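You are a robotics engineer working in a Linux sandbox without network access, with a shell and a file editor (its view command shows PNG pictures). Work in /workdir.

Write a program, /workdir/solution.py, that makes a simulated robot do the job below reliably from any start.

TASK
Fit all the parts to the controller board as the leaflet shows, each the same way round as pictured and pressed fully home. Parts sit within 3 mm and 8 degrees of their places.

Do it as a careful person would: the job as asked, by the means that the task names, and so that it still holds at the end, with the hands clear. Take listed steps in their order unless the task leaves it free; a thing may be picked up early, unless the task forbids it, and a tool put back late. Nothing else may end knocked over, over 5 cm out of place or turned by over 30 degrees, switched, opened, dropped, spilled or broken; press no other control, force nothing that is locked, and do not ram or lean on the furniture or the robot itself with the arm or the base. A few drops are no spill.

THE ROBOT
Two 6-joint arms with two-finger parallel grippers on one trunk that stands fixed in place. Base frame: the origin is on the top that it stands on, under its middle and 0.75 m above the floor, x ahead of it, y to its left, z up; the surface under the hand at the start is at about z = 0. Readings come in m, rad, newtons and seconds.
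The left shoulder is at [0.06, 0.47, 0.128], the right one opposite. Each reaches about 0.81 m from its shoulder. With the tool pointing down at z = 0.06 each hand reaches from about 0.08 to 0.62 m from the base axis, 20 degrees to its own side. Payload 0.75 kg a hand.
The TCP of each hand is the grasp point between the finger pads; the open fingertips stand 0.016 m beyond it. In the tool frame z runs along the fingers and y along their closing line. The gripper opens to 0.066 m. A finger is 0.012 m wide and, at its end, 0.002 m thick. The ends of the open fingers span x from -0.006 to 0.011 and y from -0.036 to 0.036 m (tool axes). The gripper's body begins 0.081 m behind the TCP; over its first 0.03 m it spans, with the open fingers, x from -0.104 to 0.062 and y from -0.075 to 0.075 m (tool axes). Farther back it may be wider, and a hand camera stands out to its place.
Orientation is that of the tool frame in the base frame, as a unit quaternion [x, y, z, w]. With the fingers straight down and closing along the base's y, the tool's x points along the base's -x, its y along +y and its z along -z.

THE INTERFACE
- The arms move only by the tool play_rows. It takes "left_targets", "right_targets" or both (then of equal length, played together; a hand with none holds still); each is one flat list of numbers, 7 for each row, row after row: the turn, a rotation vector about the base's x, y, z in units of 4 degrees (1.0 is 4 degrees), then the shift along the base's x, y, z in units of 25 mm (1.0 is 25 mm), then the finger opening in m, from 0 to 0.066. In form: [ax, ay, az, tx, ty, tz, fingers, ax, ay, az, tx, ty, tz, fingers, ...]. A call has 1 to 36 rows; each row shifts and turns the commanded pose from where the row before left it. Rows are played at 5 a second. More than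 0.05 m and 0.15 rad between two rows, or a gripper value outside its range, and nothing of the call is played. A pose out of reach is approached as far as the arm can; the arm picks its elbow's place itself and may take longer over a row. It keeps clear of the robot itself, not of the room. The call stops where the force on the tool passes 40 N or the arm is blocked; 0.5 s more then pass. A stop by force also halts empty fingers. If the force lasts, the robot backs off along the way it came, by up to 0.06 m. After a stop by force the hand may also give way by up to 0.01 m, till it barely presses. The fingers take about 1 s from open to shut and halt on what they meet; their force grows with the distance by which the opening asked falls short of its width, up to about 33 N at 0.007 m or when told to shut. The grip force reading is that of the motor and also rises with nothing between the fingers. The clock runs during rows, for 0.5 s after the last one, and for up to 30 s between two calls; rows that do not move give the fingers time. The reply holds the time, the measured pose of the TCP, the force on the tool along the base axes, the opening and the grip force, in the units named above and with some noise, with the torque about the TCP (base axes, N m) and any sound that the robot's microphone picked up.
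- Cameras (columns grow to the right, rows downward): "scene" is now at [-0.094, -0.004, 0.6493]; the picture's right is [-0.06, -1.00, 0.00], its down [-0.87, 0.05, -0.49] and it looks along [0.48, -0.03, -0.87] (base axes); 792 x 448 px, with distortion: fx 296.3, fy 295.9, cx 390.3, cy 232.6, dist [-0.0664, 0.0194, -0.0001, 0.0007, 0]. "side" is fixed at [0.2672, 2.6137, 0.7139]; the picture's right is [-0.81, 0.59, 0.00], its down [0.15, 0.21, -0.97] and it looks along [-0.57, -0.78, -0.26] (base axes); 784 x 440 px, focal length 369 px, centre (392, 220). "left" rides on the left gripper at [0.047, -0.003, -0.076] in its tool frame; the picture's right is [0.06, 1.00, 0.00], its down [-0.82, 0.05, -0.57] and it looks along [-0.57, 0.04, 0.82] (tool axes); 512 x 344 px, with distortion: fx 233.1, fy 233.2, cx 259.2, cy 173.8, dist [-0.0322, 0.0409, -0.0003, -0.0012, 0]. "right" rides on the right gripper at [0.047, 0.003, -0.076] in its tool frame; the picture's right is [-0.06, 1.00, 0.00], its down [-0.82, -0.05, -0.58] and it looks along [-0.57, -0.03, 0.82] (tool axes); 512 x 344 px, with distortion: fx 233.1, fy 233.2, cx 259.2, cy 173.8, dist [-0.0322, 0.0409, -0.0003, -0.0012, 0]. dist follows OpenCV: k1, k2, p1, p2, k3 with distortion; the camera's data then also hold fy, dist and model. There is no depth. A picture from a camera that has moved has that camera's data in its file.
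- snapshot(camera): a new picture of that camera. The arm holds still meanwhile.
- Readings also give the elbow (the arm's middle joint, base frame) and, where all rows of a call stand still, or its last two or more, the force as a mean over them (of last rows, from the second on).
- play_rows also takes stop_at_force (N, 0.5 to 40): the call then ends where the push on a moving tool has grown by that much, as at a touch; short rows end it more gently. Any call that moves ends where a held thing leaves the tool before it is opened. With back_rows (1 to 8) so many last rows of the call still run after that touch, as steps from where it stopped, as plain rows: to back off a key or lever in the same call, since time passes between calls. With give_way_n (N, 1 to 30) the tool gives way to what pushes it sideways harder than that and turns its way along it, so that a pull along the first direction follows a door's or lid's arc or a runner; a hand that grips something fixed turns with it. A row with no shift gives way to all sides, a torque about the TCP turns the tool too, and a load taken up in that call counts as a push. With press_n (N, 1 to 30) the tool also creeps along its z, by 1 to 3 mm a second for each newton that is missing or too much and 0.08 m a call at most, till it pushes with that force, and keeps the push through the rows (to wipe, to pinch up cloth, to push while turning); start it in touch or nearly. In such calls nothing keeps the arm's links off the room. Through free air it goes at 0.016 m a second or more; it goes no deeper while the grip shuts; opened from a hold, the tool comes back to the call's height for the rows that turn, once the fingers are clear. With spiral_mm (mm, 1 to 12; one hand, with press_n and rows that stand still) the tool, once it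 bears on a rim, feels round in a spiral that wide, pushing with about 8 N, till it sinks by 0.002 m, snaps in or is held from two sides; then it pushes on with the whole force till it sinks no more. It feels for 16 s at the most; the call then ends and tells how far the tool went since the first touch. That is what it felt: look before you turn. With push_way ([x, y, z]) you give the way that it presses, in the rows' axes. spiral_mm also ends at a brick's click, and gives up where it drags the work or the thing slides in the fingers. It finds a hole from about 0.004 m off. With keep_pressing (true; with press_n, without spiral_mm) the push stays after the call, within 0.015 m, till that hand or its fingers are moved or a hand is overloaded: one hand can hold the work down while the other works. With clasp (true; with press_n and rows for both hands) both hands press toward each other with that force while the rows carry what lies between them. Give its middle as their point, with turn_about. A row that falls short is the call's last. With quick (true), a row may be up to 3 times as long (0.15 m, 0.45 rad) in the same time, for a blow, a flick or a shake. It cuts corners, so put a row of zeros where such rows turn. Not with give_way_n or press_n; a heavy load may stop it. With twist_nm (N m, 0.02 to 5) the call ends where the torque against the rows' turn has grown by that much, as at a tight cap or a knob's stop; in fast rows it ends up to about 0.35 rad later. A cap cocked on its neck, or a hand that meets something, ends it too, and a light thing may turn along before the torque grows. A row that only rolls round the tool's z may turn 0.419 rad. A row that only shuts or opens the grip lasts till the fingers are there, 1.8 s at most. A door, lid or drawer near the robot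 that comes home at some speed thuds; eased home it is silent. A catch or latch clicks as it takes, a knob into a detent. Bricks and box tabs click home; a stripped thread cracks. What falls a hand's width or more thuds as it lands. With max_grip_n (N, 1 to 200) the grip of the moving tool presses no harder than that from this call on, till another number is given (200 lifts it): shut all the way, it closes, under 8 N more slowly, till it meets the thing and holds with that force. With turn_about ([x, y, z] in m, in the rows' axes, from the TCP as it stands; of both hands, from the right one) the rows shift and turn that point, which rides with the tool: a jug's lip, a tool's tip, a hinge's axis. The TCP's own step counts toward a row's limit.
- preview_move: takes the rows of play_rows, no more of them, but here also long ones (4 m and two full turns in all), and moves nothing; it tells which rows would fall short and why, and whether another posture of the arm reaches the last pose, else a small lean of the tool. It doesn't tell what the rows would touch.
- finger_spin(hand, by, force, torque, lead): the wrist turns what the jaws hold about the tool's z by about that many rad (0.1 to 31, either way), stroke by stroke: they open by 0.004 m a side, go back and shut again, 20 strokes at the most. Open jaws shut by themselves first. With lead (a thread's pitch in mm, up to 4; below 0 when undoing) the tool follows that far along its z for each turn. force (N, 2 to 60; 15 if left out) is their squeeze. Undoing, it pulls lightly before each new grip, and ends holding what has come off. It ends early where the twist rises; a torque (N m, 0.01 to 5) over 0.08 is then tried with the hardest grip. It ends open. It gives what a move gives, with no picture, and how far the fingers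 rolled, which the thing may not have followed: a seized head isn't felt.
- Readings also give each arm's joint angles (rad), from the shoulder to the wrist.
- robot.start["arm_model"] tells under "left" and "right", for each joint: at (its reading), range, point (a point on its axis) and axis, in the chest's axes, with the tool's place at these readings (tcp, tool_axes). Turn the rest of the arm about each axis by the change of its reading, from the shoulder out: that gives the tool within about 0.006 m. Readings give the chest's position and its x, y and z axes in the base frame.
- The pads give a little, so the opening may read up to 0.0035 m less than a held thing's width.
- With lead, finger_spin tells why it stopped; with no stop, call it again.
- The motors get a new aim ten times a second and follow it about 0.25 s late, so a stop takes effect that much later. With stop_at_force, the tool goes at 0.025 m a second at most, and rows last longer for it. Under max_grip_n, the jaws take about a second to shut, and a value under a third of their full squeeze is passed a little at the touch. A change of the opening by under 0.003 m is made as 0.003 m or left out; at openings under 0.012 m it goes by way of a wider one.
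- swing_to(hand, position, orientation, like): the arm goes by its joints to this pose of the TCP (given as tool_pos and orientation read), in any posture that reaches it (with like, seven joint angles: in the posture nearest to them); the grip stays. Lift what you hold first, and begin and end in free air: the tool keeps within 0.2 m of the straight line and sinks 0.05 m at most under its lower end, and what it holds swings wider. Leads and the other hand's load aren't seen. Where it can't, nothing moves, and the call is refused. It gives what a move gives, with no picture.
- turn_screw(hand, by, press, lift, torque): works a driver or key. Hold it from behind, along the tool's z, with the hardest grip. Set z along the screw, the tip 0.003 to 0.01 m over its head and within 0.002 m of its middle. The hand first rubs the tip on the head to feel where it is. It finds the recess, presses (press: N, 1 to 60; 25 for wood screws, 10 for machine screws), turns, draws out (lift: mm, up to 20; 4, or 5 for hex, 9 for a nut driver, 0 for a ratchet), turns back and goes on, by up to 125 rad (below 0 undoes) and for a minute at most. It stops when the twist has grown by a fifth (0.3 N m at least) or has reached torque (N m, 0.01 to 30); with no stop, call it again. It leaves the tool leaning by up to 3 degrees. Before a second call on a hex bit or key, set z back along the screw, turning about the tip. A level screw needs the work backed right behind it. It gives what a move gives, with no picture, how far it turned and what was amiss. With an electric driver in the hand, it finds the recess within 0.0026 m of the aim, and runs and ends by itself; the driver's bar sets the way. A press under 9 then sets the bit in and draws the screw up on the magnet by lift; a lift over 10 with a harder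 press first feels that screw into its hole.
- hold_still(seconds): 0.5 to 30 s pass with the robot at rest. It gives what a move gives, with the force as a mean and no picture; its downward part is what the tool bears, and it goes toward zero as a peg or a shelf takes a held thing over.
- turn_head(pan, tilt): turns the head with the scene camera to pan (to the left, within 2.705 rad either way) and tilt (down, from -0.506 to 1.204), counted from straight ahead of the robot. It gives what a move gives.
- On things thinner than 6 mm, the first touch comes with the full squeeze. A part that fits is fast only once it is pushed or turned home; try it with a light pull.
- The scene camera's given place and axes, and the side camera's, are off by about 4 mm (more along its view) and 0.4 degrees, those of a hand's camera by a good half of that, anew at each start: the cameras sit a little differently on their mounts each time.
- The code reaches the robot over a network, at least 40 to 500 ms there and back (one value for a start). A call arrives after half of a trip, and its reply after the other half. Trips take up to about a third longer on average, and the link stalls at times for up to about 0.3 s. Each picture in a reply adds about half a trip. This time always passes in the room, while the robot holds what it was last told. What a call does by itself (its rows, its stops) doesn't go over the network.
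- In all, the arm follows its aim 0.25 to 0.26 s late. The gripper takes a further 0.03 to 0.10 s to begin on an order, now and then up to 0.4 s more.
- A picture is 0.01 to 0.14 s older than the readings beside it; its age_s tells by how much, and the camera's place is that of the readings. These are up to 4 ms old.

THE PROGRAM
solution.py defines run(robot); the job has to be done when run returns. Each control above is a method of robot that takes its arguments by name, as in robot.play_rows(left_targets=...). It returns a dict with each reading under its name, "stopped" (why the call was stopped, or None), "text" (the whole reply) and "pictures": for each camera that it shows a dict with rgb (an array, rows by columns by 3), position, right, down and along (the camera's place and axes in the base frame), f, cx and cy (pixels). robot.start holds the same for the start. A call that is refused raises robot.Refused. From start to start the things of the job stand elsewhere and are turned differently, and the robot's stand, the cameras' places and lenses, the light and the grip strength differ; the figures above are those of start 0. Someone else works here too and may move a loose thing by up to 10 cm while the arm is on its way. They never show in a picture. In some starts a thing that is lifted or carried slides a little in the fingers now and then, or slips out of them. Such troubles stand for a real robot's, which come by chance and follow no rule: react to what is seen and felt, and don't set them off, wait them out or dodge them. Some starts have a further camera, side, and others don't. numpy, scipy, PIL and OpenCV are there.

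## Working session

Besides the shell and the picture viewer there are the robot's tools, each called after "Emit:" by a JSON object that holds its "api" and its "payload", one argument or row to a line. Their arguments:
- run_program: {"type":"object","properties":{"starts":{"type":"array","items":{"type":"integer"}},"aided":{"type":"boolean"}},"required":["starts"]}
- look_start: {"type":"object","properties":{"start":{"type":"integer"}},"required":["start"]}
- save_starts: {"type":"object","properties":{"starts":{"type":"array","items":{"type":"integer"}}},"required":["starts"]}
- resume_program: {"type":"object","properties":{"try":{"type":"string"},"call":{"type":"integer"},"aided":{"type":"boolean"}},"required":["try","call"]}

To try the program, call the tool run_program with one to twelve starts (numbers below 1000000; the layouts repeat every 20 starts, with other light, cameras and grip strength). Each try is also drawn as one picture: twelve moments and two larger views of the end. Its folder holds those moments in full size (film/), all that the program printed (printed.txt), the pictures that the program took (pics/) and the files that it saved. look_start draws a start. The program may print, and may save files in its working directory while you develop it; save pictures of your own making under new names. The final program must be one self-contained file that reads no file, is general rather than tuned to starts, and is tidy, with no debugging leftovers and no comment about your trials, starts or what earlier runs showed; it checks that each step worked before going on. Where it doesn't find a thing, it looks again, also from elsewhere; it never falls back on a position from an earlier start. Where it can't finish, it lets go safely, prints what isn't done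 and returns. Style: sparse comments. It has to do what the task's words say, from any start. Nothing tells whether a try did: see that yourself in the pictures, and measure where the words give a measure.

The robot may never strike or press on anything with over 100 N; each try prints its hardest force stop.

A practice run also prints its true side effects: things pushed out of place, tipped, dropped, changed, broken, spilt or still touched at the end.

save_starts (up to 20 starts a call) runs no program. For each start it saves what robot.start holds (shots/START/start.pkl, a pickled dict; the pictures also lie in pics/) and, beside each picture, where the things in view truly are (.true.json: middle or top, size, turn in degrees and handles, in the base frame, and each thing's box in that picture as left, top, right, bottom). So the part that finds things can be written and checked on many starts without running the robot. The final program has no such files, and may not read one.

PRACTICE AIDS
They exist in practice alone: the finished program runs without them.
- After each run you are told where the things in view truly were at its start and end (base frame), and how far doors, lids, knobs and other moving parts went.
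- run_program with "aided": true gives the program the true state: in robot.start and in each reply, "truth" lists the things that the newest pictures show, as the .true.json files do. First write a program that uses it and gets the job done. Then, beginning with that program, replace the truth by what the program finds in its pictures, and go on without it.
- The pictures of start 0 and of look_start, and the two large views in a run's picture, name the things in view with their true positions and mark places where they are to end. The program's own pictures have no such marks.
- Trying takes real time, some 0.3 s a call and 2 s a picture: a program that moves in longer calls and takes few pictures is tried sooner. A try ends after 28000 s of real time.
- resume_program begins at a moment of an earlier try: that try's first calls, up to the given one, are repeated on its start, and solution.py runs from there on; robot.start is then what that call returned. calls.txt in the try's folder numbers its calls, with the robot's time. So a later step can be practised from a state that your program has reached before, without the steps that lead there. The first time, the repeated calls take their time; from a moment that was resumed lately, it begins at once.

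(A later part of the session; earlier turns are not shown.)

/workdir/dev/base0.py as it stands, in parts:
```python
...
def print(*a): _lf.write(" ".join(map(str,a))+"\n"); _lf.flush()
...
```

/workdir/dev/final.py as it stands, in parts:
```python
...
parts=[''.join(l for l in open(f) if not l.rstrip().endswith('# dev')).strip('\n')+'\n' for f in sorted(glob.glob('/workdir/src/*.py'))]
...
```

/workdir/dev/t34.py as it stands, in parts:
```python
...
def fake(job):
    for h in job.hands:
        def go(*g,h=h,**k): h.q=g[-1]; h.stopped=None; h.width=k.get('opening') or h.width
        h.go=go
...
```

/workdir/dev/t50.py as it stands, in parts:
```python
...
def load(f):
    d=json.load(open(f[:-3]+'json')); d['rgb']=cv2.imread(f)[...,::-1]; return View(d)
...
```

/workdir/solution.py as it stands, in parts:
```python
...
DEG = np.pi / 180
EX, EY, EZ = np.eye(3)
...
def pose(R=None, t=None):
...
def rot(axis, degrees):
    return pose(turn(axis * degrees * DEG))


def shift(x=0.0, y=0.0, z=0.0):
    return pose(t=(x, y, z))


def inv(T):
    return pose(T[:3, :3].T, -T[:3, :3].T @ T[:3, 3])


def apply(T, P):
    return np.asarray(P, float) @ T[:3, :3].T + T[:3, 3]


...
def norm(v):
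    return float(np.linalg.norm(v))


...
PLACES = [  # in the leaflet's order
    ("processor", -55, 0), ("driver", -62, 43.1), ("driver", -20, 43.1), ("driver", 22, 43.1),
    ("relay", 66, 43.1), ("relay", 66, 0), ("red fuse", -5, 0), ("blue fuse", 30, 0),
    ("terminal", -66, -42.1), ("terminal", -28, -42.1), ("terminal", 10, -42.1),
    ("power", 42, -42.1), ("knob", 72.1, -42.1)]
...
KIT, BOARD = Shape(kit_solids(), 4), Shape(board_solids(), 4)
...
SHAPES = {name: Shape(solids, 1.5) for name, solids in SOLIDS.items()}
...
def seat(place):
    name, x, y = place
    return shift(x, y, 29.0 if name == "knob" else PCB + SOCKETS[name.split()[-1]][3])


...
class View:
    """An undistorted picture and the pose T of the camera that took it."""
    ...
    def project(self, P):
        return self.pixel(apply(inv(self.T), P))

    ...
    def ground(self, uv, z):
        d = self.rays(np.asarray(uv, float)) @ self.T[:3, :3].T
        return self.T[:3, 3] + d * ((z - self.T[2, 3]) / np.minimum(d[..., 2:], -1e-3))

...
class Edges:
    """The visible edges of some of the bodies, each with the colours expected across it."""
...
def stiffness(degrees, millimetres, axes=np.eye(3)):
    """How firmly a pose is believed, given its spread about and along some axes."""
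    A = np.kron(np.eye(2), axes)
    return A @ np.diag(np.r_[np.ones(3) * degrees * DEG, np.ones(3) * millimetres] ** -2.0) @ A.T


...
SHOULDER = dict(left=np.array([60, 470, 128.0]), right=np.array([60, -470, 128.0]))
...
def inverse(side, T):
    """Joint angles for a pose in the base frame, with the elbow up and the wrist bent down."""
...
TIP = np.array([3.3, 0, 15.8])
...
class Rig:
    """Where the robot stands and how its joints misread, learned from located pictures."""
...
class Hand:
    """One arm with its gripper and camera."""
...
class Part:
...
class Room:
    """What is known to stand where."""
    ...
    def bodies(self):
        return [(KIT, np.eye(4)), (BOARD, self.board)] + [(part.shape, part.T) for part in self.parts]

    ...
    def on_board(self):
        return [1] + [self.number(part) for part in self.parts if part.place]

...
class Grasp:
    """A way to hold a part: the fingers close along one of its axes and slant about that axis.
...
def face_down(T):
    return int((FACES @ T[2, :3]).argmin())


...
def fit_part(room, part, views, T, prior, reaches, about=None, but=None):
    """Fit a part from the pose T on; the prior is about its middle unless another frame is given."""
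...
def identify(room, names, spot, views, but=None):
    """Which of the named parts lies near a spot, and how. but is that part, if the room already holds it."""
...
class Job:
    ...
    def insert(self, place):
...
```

View /tmp/s1.png

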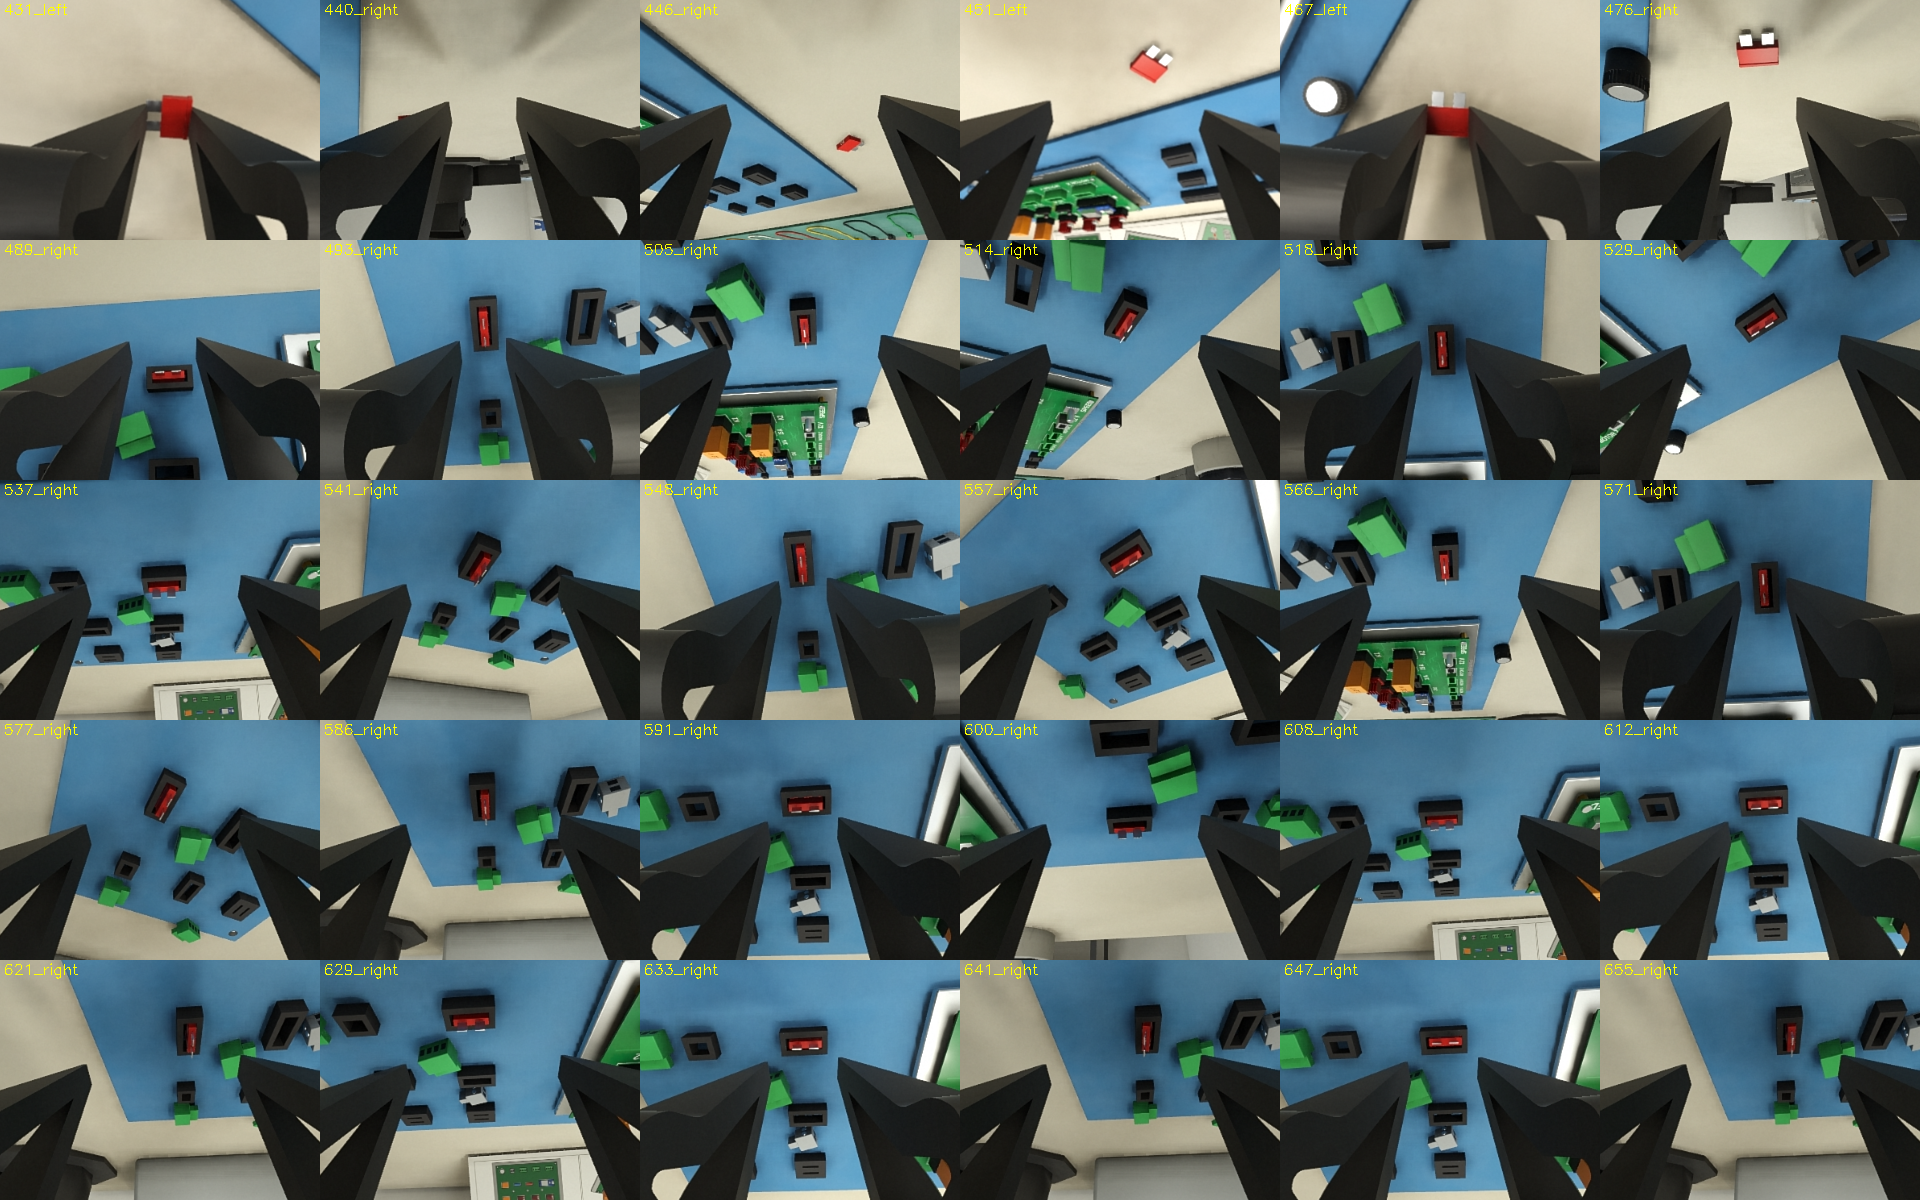

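View /tmp/s2.png

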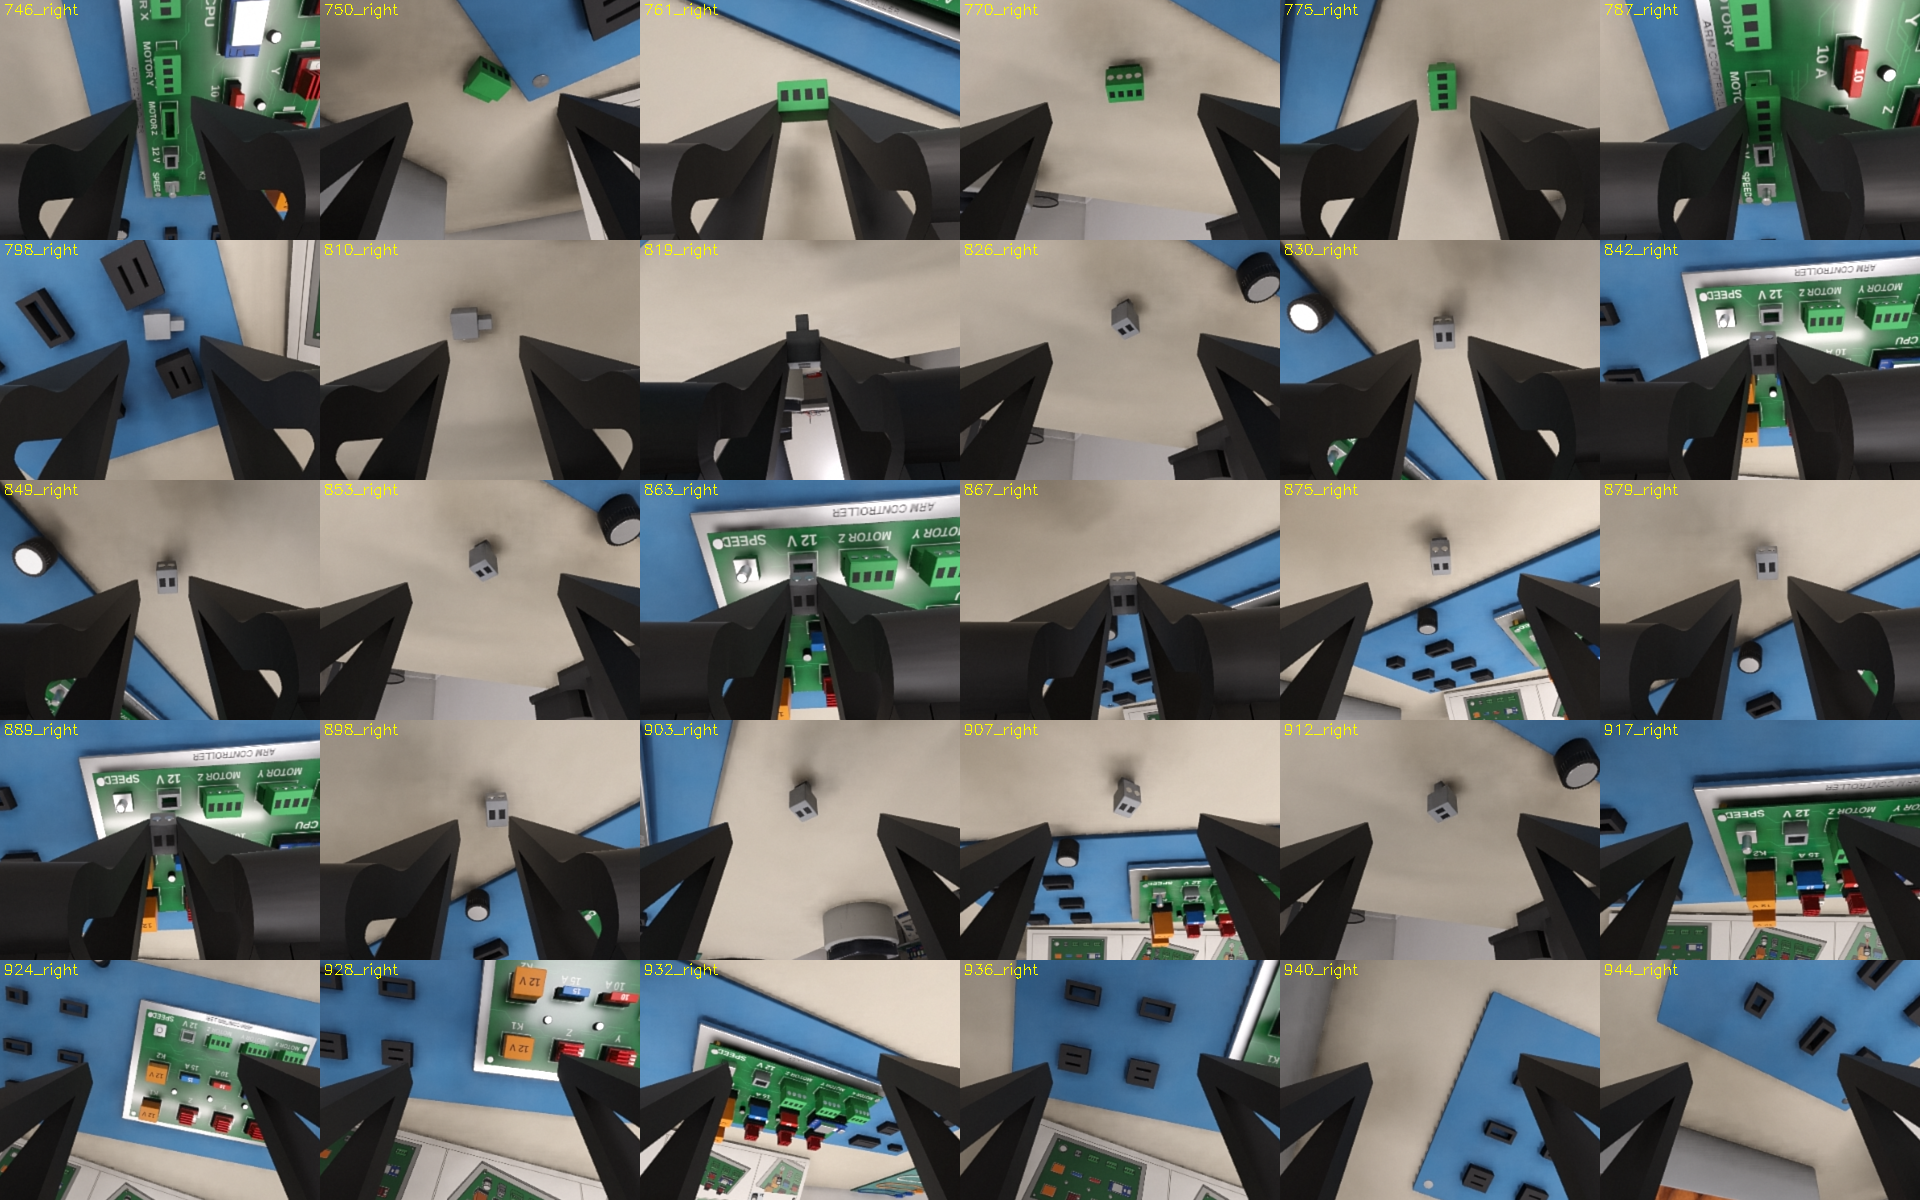

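```bash
cd /workdir; python3 - <<'E'
import cv2,numpy as np
def c(d,n):
    im=cv2.imread(f'runs/046_start{d}/pics/{n}_right.png')[30:210,166:346]
    im=cv2.resize(im,(450,450),interpolation=cv2.INTER_CUBIC); cv2.putText(im,f'{d} {n}',(3,14),0,.5,(0,255,255),1); return im
cv2.imwrite('/tmp/s.png',np.vstack([np.hstack([c(4711,n) for n in (476,483,489,537)]),np.hstack([c(5000,n) for n in (840,842,865,891)]),np.hstack([c(5000,n) for n in (898,901,903,905)])]))
E
cat dev/final.py | head -30; ls dev/src* -d; ls src 2>/dev/null; cat dev/edit.py; cat runs/046_start5000/pics/842_right.json
```

```text
import glob,re
head='''"""Fits the parts of the arm controller kit to its board, in the leaflet's order and as it pictures them.

The hand cameras place the kit and the loose parts by matching the edges of simple models, which also
corrects the arms' readings. A part that lies badly is put down and taken anew till it is held upright.
Then it is felt into its socket, pressed till it snaps, and checked in a picture.
"""
'''
tail='''def run(robot):
    job = Job(robot)
    job.fit_all()
    job.finish()
'''
parts=[''.join(l for l in open(f) if not l.rstrip().endswith('# dev')).strip('\n')+'\n' for f in sorted(glob.glob('/workdir/src/*.py'))]
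open('/workdir/solution.py','w').write(head+'\n\n'.join(parts+[tail]))
dev/src_032
dev/src_039
dev/src_041
dev/src_043
a_geom.py
b_shape.py
c_model.py
d_view.py
e_fit.py
f_arm.py
g_room.py
h_find.py
i_seat.py
j_job.py
import glob
files={f:open(f).read() for f in sorted(glob.glob('/workdir/src/*.py'))}
def rep(old,new):
    hit=[f for f,s in files.items() if old in s]
    assert len(hit)==1 and files[hit[0]].count(old)==1,(old,hit)
    files[hit[0]]=files[hit[0]].replace(old,new)
def save():
    for f,s in files.items(): open(f,'w').write(s)
{"position": [0.2375, -0.1133, 0.1789], "right": [0.1073, 0.9943, -0.0069], "down": [0.8282, -0.0855, 0.5539], "along": [0.5501, -0.0652, -0.8325], "f": 233.1, "cx": 259.2, "cy": 173.8, "fy": 233.2, "dist": [-0.0322, 0.0409, -0.0003, -0.0012, 0], "model": "radial", "age_s": 0.036}
```

View /tmp/s.png

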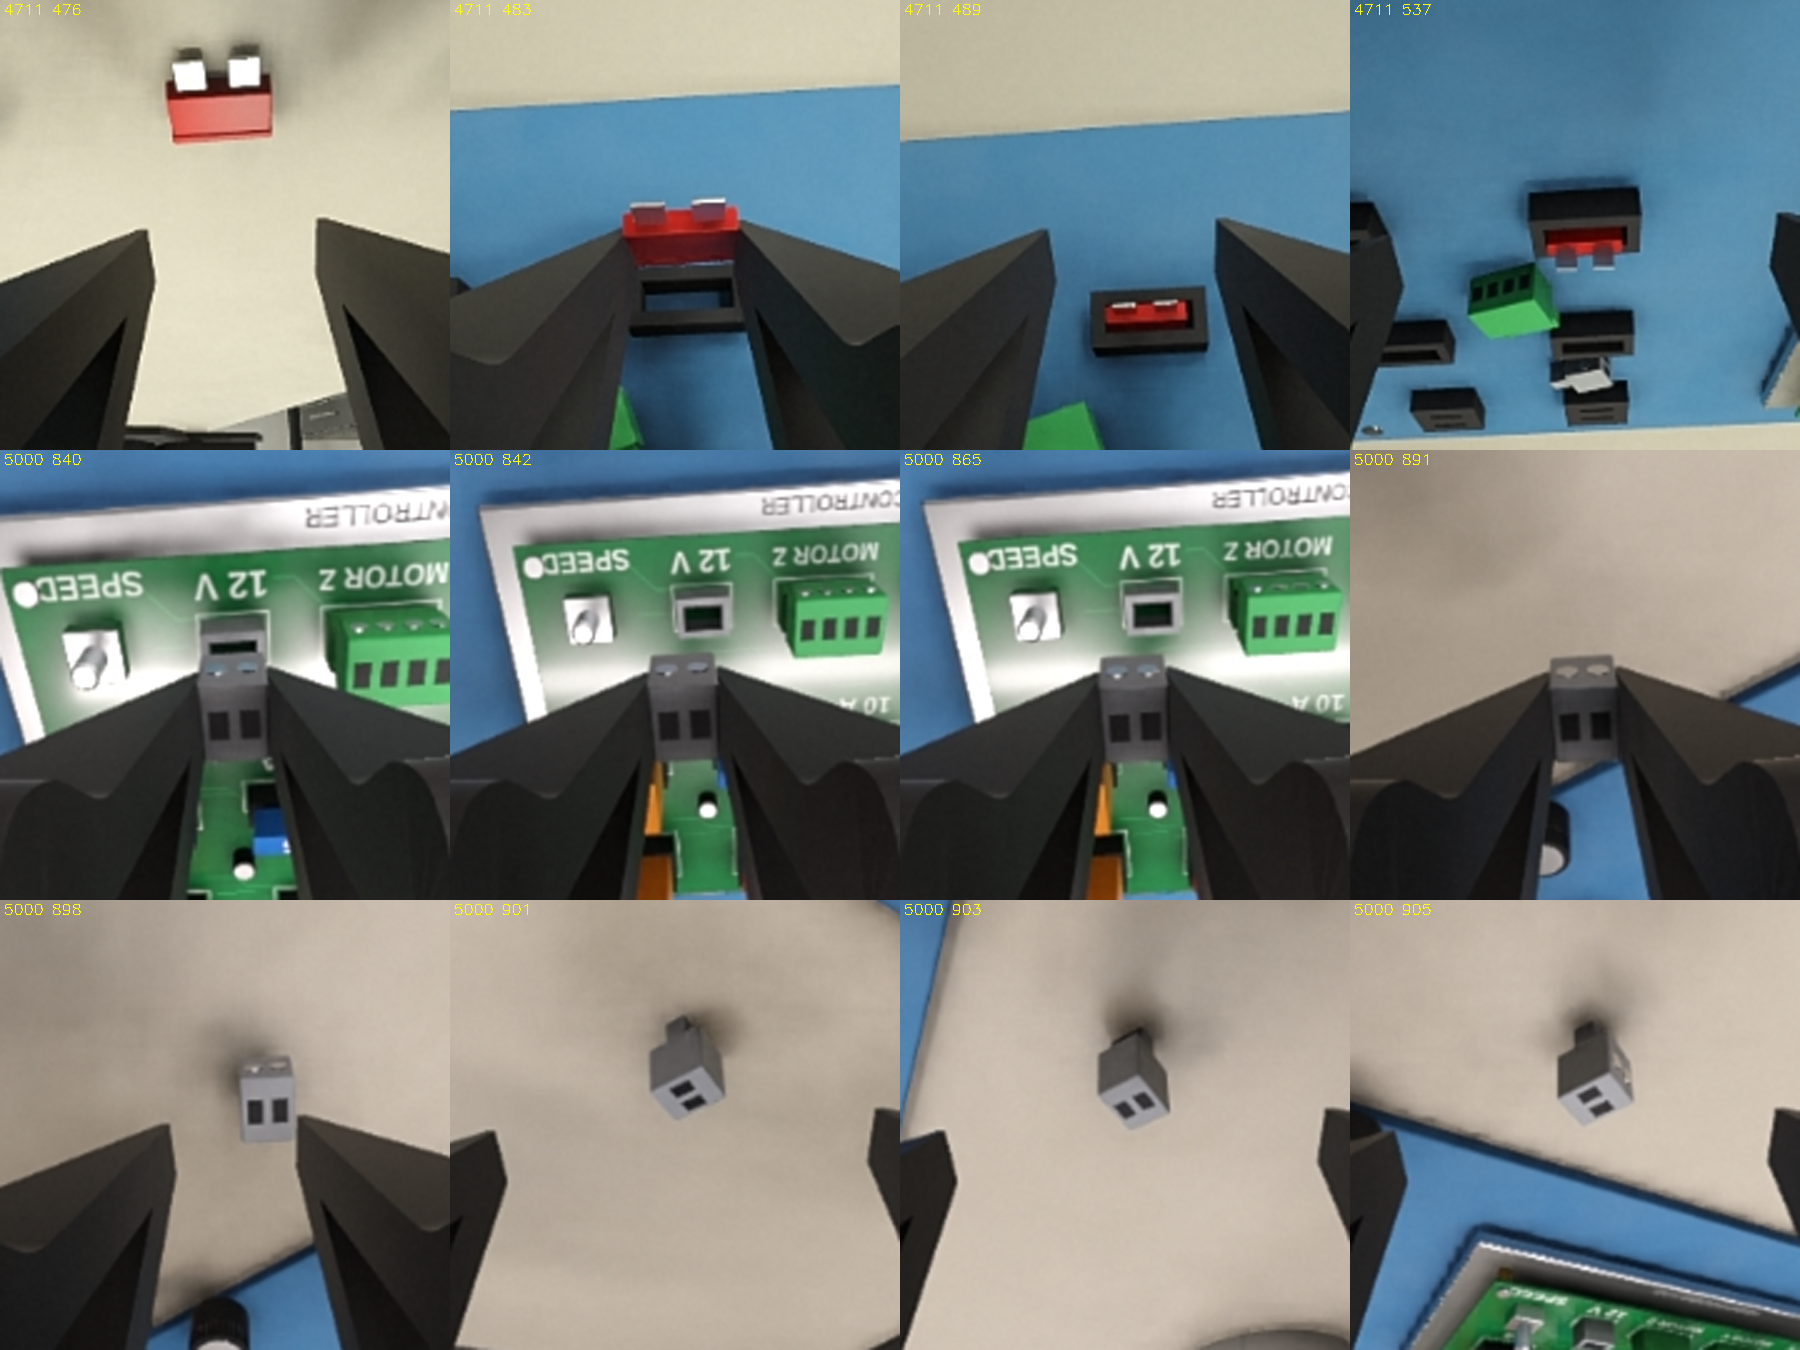

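```bash
cd /workdir; export OMP_NUM_THREADS=1; cat > dev/off.py <<'E'
import sys,glob,json,cv2,numpy as np,importlib
sys.path.insert(0,'/workdir')
import solution as S
from solution import *
num=lambda f:int(f.split('/')[-1].split('_')[0])
def pic(f):
    p=json.load(open(f[:-4]+'.json')); p['rgb']=cv2.imread(f)[...,::-1]; return p
class Fake:
    def snapshot(self,camera): return {'pictures':{camera:self.p}}
def nominal(side):
    s=1 if side=='left' else -1
    U,_,V=np.linalg.svd(np.array([[.06*s,1,0],[-.82,.05*s,-.575],[-.57,.035*s,.82]]).T)
    return pose(U@V,(47,-3*s,-76))
class Off:
    def __init__(self,d):
        self.fs={num(f):f for f in sorted(glob.glob(f'/workdir/runs/{d}/pics/*.png'),key=num) if ('left' in f or 'right' in f) and num(f)}
        self.rig=Rig(); self.room=Room(self.rig); self.fake=Fake(); self.hands={}
        for side in SHOULDER:
            h=Hand.__new__(Hand); h.robot,h.rig,h.side=self.fake,self.rig,side
            h.lag,h.drift,h.seen_at=np.zeros((3,6)); h.mount=h.nominal_mount=nominal(side); h.first_views=[]; self.hands[side]=h
        for n in list(self.fs)[:22]: self.look(n)
    def look(self,n,width=65.9):
        f=self.fs[n]; h=self.hand=self.hands['left' if 'left' in f else 'right']
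        self.fake.p=pic(f); h.width=width
        h.q=inverse(h.side,View(self.fake.p).T@inv(h.nominal_mount))
        return h.look(self.room.bodies(),[0]+self.room.on_board())
def show(view,shape,T,size=60):
    im=cv2.resize(view.rgb.astype(np.uint8)[...,::-1].copy(),None,fx=3,fy=3,interpolation=cv2.INTER_CUBIC)
    E=Edges(view,[(KIT,np.eye(4)),(shape,T)],[1])
    for u,v in view.project(E.P): cv2.circle(im,(int(3*u+1),int(3*v+1)),1,(0,255,0),-1)
    u,v=np.rint(3*view.project(apply(T,shape.centre)[None])[0]).astype(int)
    return cv2.copyMakeBorder(im,*[3*size]*4,0)[v:v+6*size,u:u+6*size]
E
cat > /tmp/t1.py <<'E'
import sys; sys.path.insert(0,'/workdir/dev')
from off import *
o=Off('046_start5000'); room=o.room
for pl in PLACES[:11]:
    q=Part(pl[0],seat(pl)); q.place=pl; room.parts.append(q)
ims=[]
for n in (784,787,796,798): o.look(n,25)
for ns in ((824,826,828),(898,901,903),(901,903,905),(903,905,907)):
    vs=[o.look(n,21 if n in(824,898) else 65.9) for n in ns]
    v=vs[-1]; 
    spot=np.array([97,-152,10.]) if ns[0]>850 else np.array([97,-152,10.])
    fit=identify(room,['power'],spot,vs)
    print(ns,[w.located for w in vs],'q %.2f share %.2f'%(fit.quality,fit.share),apply(fit.T,SHAPES['power'].centre).round(1),face_down(fit.T),[w.light.round(3) for w in vs])
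    ims+=[show(w,SHAPES['power'],fit.T) for w in vs[:2]]
    if ns[0]==824:
        part=Part('power',fit.T); room.parts.append(part); g=Grasp('power',0,1,0)
        for n in (840,863,889):
          for sg in (1,-1):
            g=Grasp('power',0,sg,0)
            v=o.look(n,10); h=o.hand; G=inv(g.tool); T=h.tool@G
            if T[0,0]<0: continue
            tool=h.tool; tip=tool@shift(*TIP)
            def ff(swing,d,m,r):
                sw=tip@rot(EY,swing)@inv(tip)@tool@G
                return fit_part(room,part,[v],sw,stiffness(np.array(d),np.array(m),tool[:3,:3]),r,tip)
            fits=[ff(0,(.3,.3,.4),(.5,.3,.4),(3,2,2))]+[ff(s,(1,10,1),(4,.4,4),(12,9,6,4,3,2,2)) for s in (0,20,-20,40,-40)]
            for f in fits:
                t=inv(f.T)@tip; print('  ',n,'q %.2f sup %.1f'%(f.quality,f.support),'tilt %.1f'%(np.arccos(-t[2,2])/DEG),t[:3,3].round(1))
            if n!=863: ims+=[show(v,SHAPES['power'],f.T) for f in (fits[0],max(fits,key=lambda f:f.support))]
        room.parts.remove(part)
ims+=[0*ims[0]]*(-len(ims)%4)
cv2.imwrite('/tmp/o1.png',np.vstack([np.hstack(ims[k:k+4]) for k in range(0,len(ims),4)]))
E
cat > /tmp/t2.py <<'E'
import sys; sys.path.insert(0,'/workdir/dev')
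from off import *
FL=shift(z=6.2)@rot(EY,180)@shift(z=-6.2)
o=Off('046_start4711'); room=o.room
def red(v):
    r,g,b=v.rgb.transpose(2,0,1); m=((r>1.8*g)&(r>1.8*b)&(r>90)).astype(np.uint8)
    n,l,st,c=cv2.connectedComponentsWithStats(m); k=1+np.argmin(np.linalg.norm(c[1:]-(256,90),axis=1)-np.minimum(st[1:,4],200)); return v.ground(c[k],3)
for ns in ((446,448),(451,),(456,),(472,),(476,)):
    vs=[o.look(n,65.9 if n<450 else 29) for n in ns]
    fit=identify(room,['red fuse'],red(vs[-1]),vs); part=Part('red fuse',fit.T)
    fs=[fit_part(room,part,vs,fit.T@F,stiffness(1,1),(4,3,2,2)) for F in (np.eye(4),FL)]
    print(ns,'q %.2f share %.2f'%(fit.quality,fit.share),'blades toward',(-fit.T[:2,2]).round(2),[(round(f.support,1),round(f.quality,2)) for f in fs])
    cv2.imwrite(f'/tmp/f{ns[0]}.png',show(vs[0],part.shape,fit.T))
cv2.imwrite('/tmp/o2.png',np.hstack([cv2.imread(f'/tmp/f{n}.png') for n in (446,451,456,472,476)]))
E
python3 /tmp/t1.py > /tmp/a.txt 2>&1 & python3 /tmp/t2.py > /tmp/b.txt 2>&1; wait; cat /tmp/a.txt /tmp/b.txt
```

```text
(824, 826, 828) [False, False, True] q 0.47 share 0.33 [  99.3 -152.6   11. ] 5 [array([-0.029,  0.01 , -0.012], dtype=float32), array([-0.122,  0.016, -0.011], dtype=float32), array([-0.006,  0.015, -0.012], dtype=float32)]
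   840 q 0.32 sup 16.9 tilt 0.0 [-0.1  1.1  6.3]
   840 q 0.35 sup 20.9 tilt 1.9 [-0.   1.1  6.9]
   840 q 0.34 sup 18.9 tilt 14.1 [0.  1.3 4.6]
   840 q 0.38 sup 13.2 tilt 14.2 [-0.1 -0.5  5.9]
   840 q 0.37 sup 19.5 tilt 22.1 [-0.1 -2.3 10.2]
   840 q 0.21 sup 8.8 tilt 50.3 [0.1 0.4 6.7]
   863 q 0.31 sup 19.8 tilt 0.0 [-0.   1.1  6.2]
   863 q 0.32 sup 20.3 tilt 0.3 [-0.   1.2  6.1]
   863 q 0.34 sup 20.3 tilt 13.9 [-0.1  1.6  3.5]
   863 q 0.38 sup 14.7 tilt 14.5 [-0.1 -1.6  9.2]
   863 q 0.27 sup 14.8 tilt 45.3 [-0.2 -8.7  8.7]
   863 q 0.24 sup 9.9 tilt 52.5 [0.1 0.3 7.2]
   889 q 0.31 sup 16.0 tilt 0.1 [-0.1  0.8  6.4]
   889 q 0.32 sup 20.6 tilt 0.1 [-0.1  0.3  8. ]
   889 q 0.31 sup 18.2 tilt 18.2 [-0.1 -1.3  8. ]
   889 q 0.37 sup 13.5 tilt 18.0 [-0.1 -1.7  8.7]
   889 q 0.27 sup 18.0 tilt 22.6 [-0.2 -3.3 10.6]
   889 q 0.17 sup 6.3 tilt 42.2 [ 0.  -0.2  7.5]
(898, 901, 903) [True, False, True] q 0.51 share 0.23 [  98.2 -150.4   11.1] 5 [array([-0.041,  0.014, -0.011], dtype=float32), array([-0.051,  0.016, -0.011], dtype=float32), array([-0.03 ,  0.013, -0.012], dtype=float32)]
(901, 903, 905) [False, True, True] q 0.51 share 0.26 [  98.  -150.3   11. ] 5 [array([-0.051,  0.016, -0.011], dtype=float32), array([-0.03 ,  0.013, -0.012], dtype=float32), array([-0.017,  0.016, -0.012], dtype=float32)]
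(903, 905, 907) [True, True, True] q 0.58 share 0.24 [  97.7 -150.5   10.6] 5 [array([-0.03 ,  0.013, -0.012], dtype=float32), array([-0.017,  0.016, -0.012], dtype=float32), array([-0.02 ,  0.02 , -0.011], dtype=float32)]
(446, 448) q 0.64 share 0.68 blades toward [-0.86 -0.51] [(143.4, np.float64(0.64)), (121.0, np.float64(0.5))]
(451,) q 0.67 share 0.43 blades toward [-0.87 -0.49] [(86.1, np.float64(0.67)), (47.3, np.float64(0.49))]
(456,) q 0.73 share 0.74 blades toward [-0.87 -0.5 ] [(71.1, np.float64(0.73)), (49.0, np.float64(0.63))]
(472,) q 0.58 share 0.72 blades toward [0.87 0.49] [(54.0, np.float64(0.58)), (47.3, np.float64(0.54))]
(476,) q 0.66 share 0.35 blades toward [0.87 0.49] [(78.5, np.float64(0.68)), (38.6, np.float64(0.46))]
```

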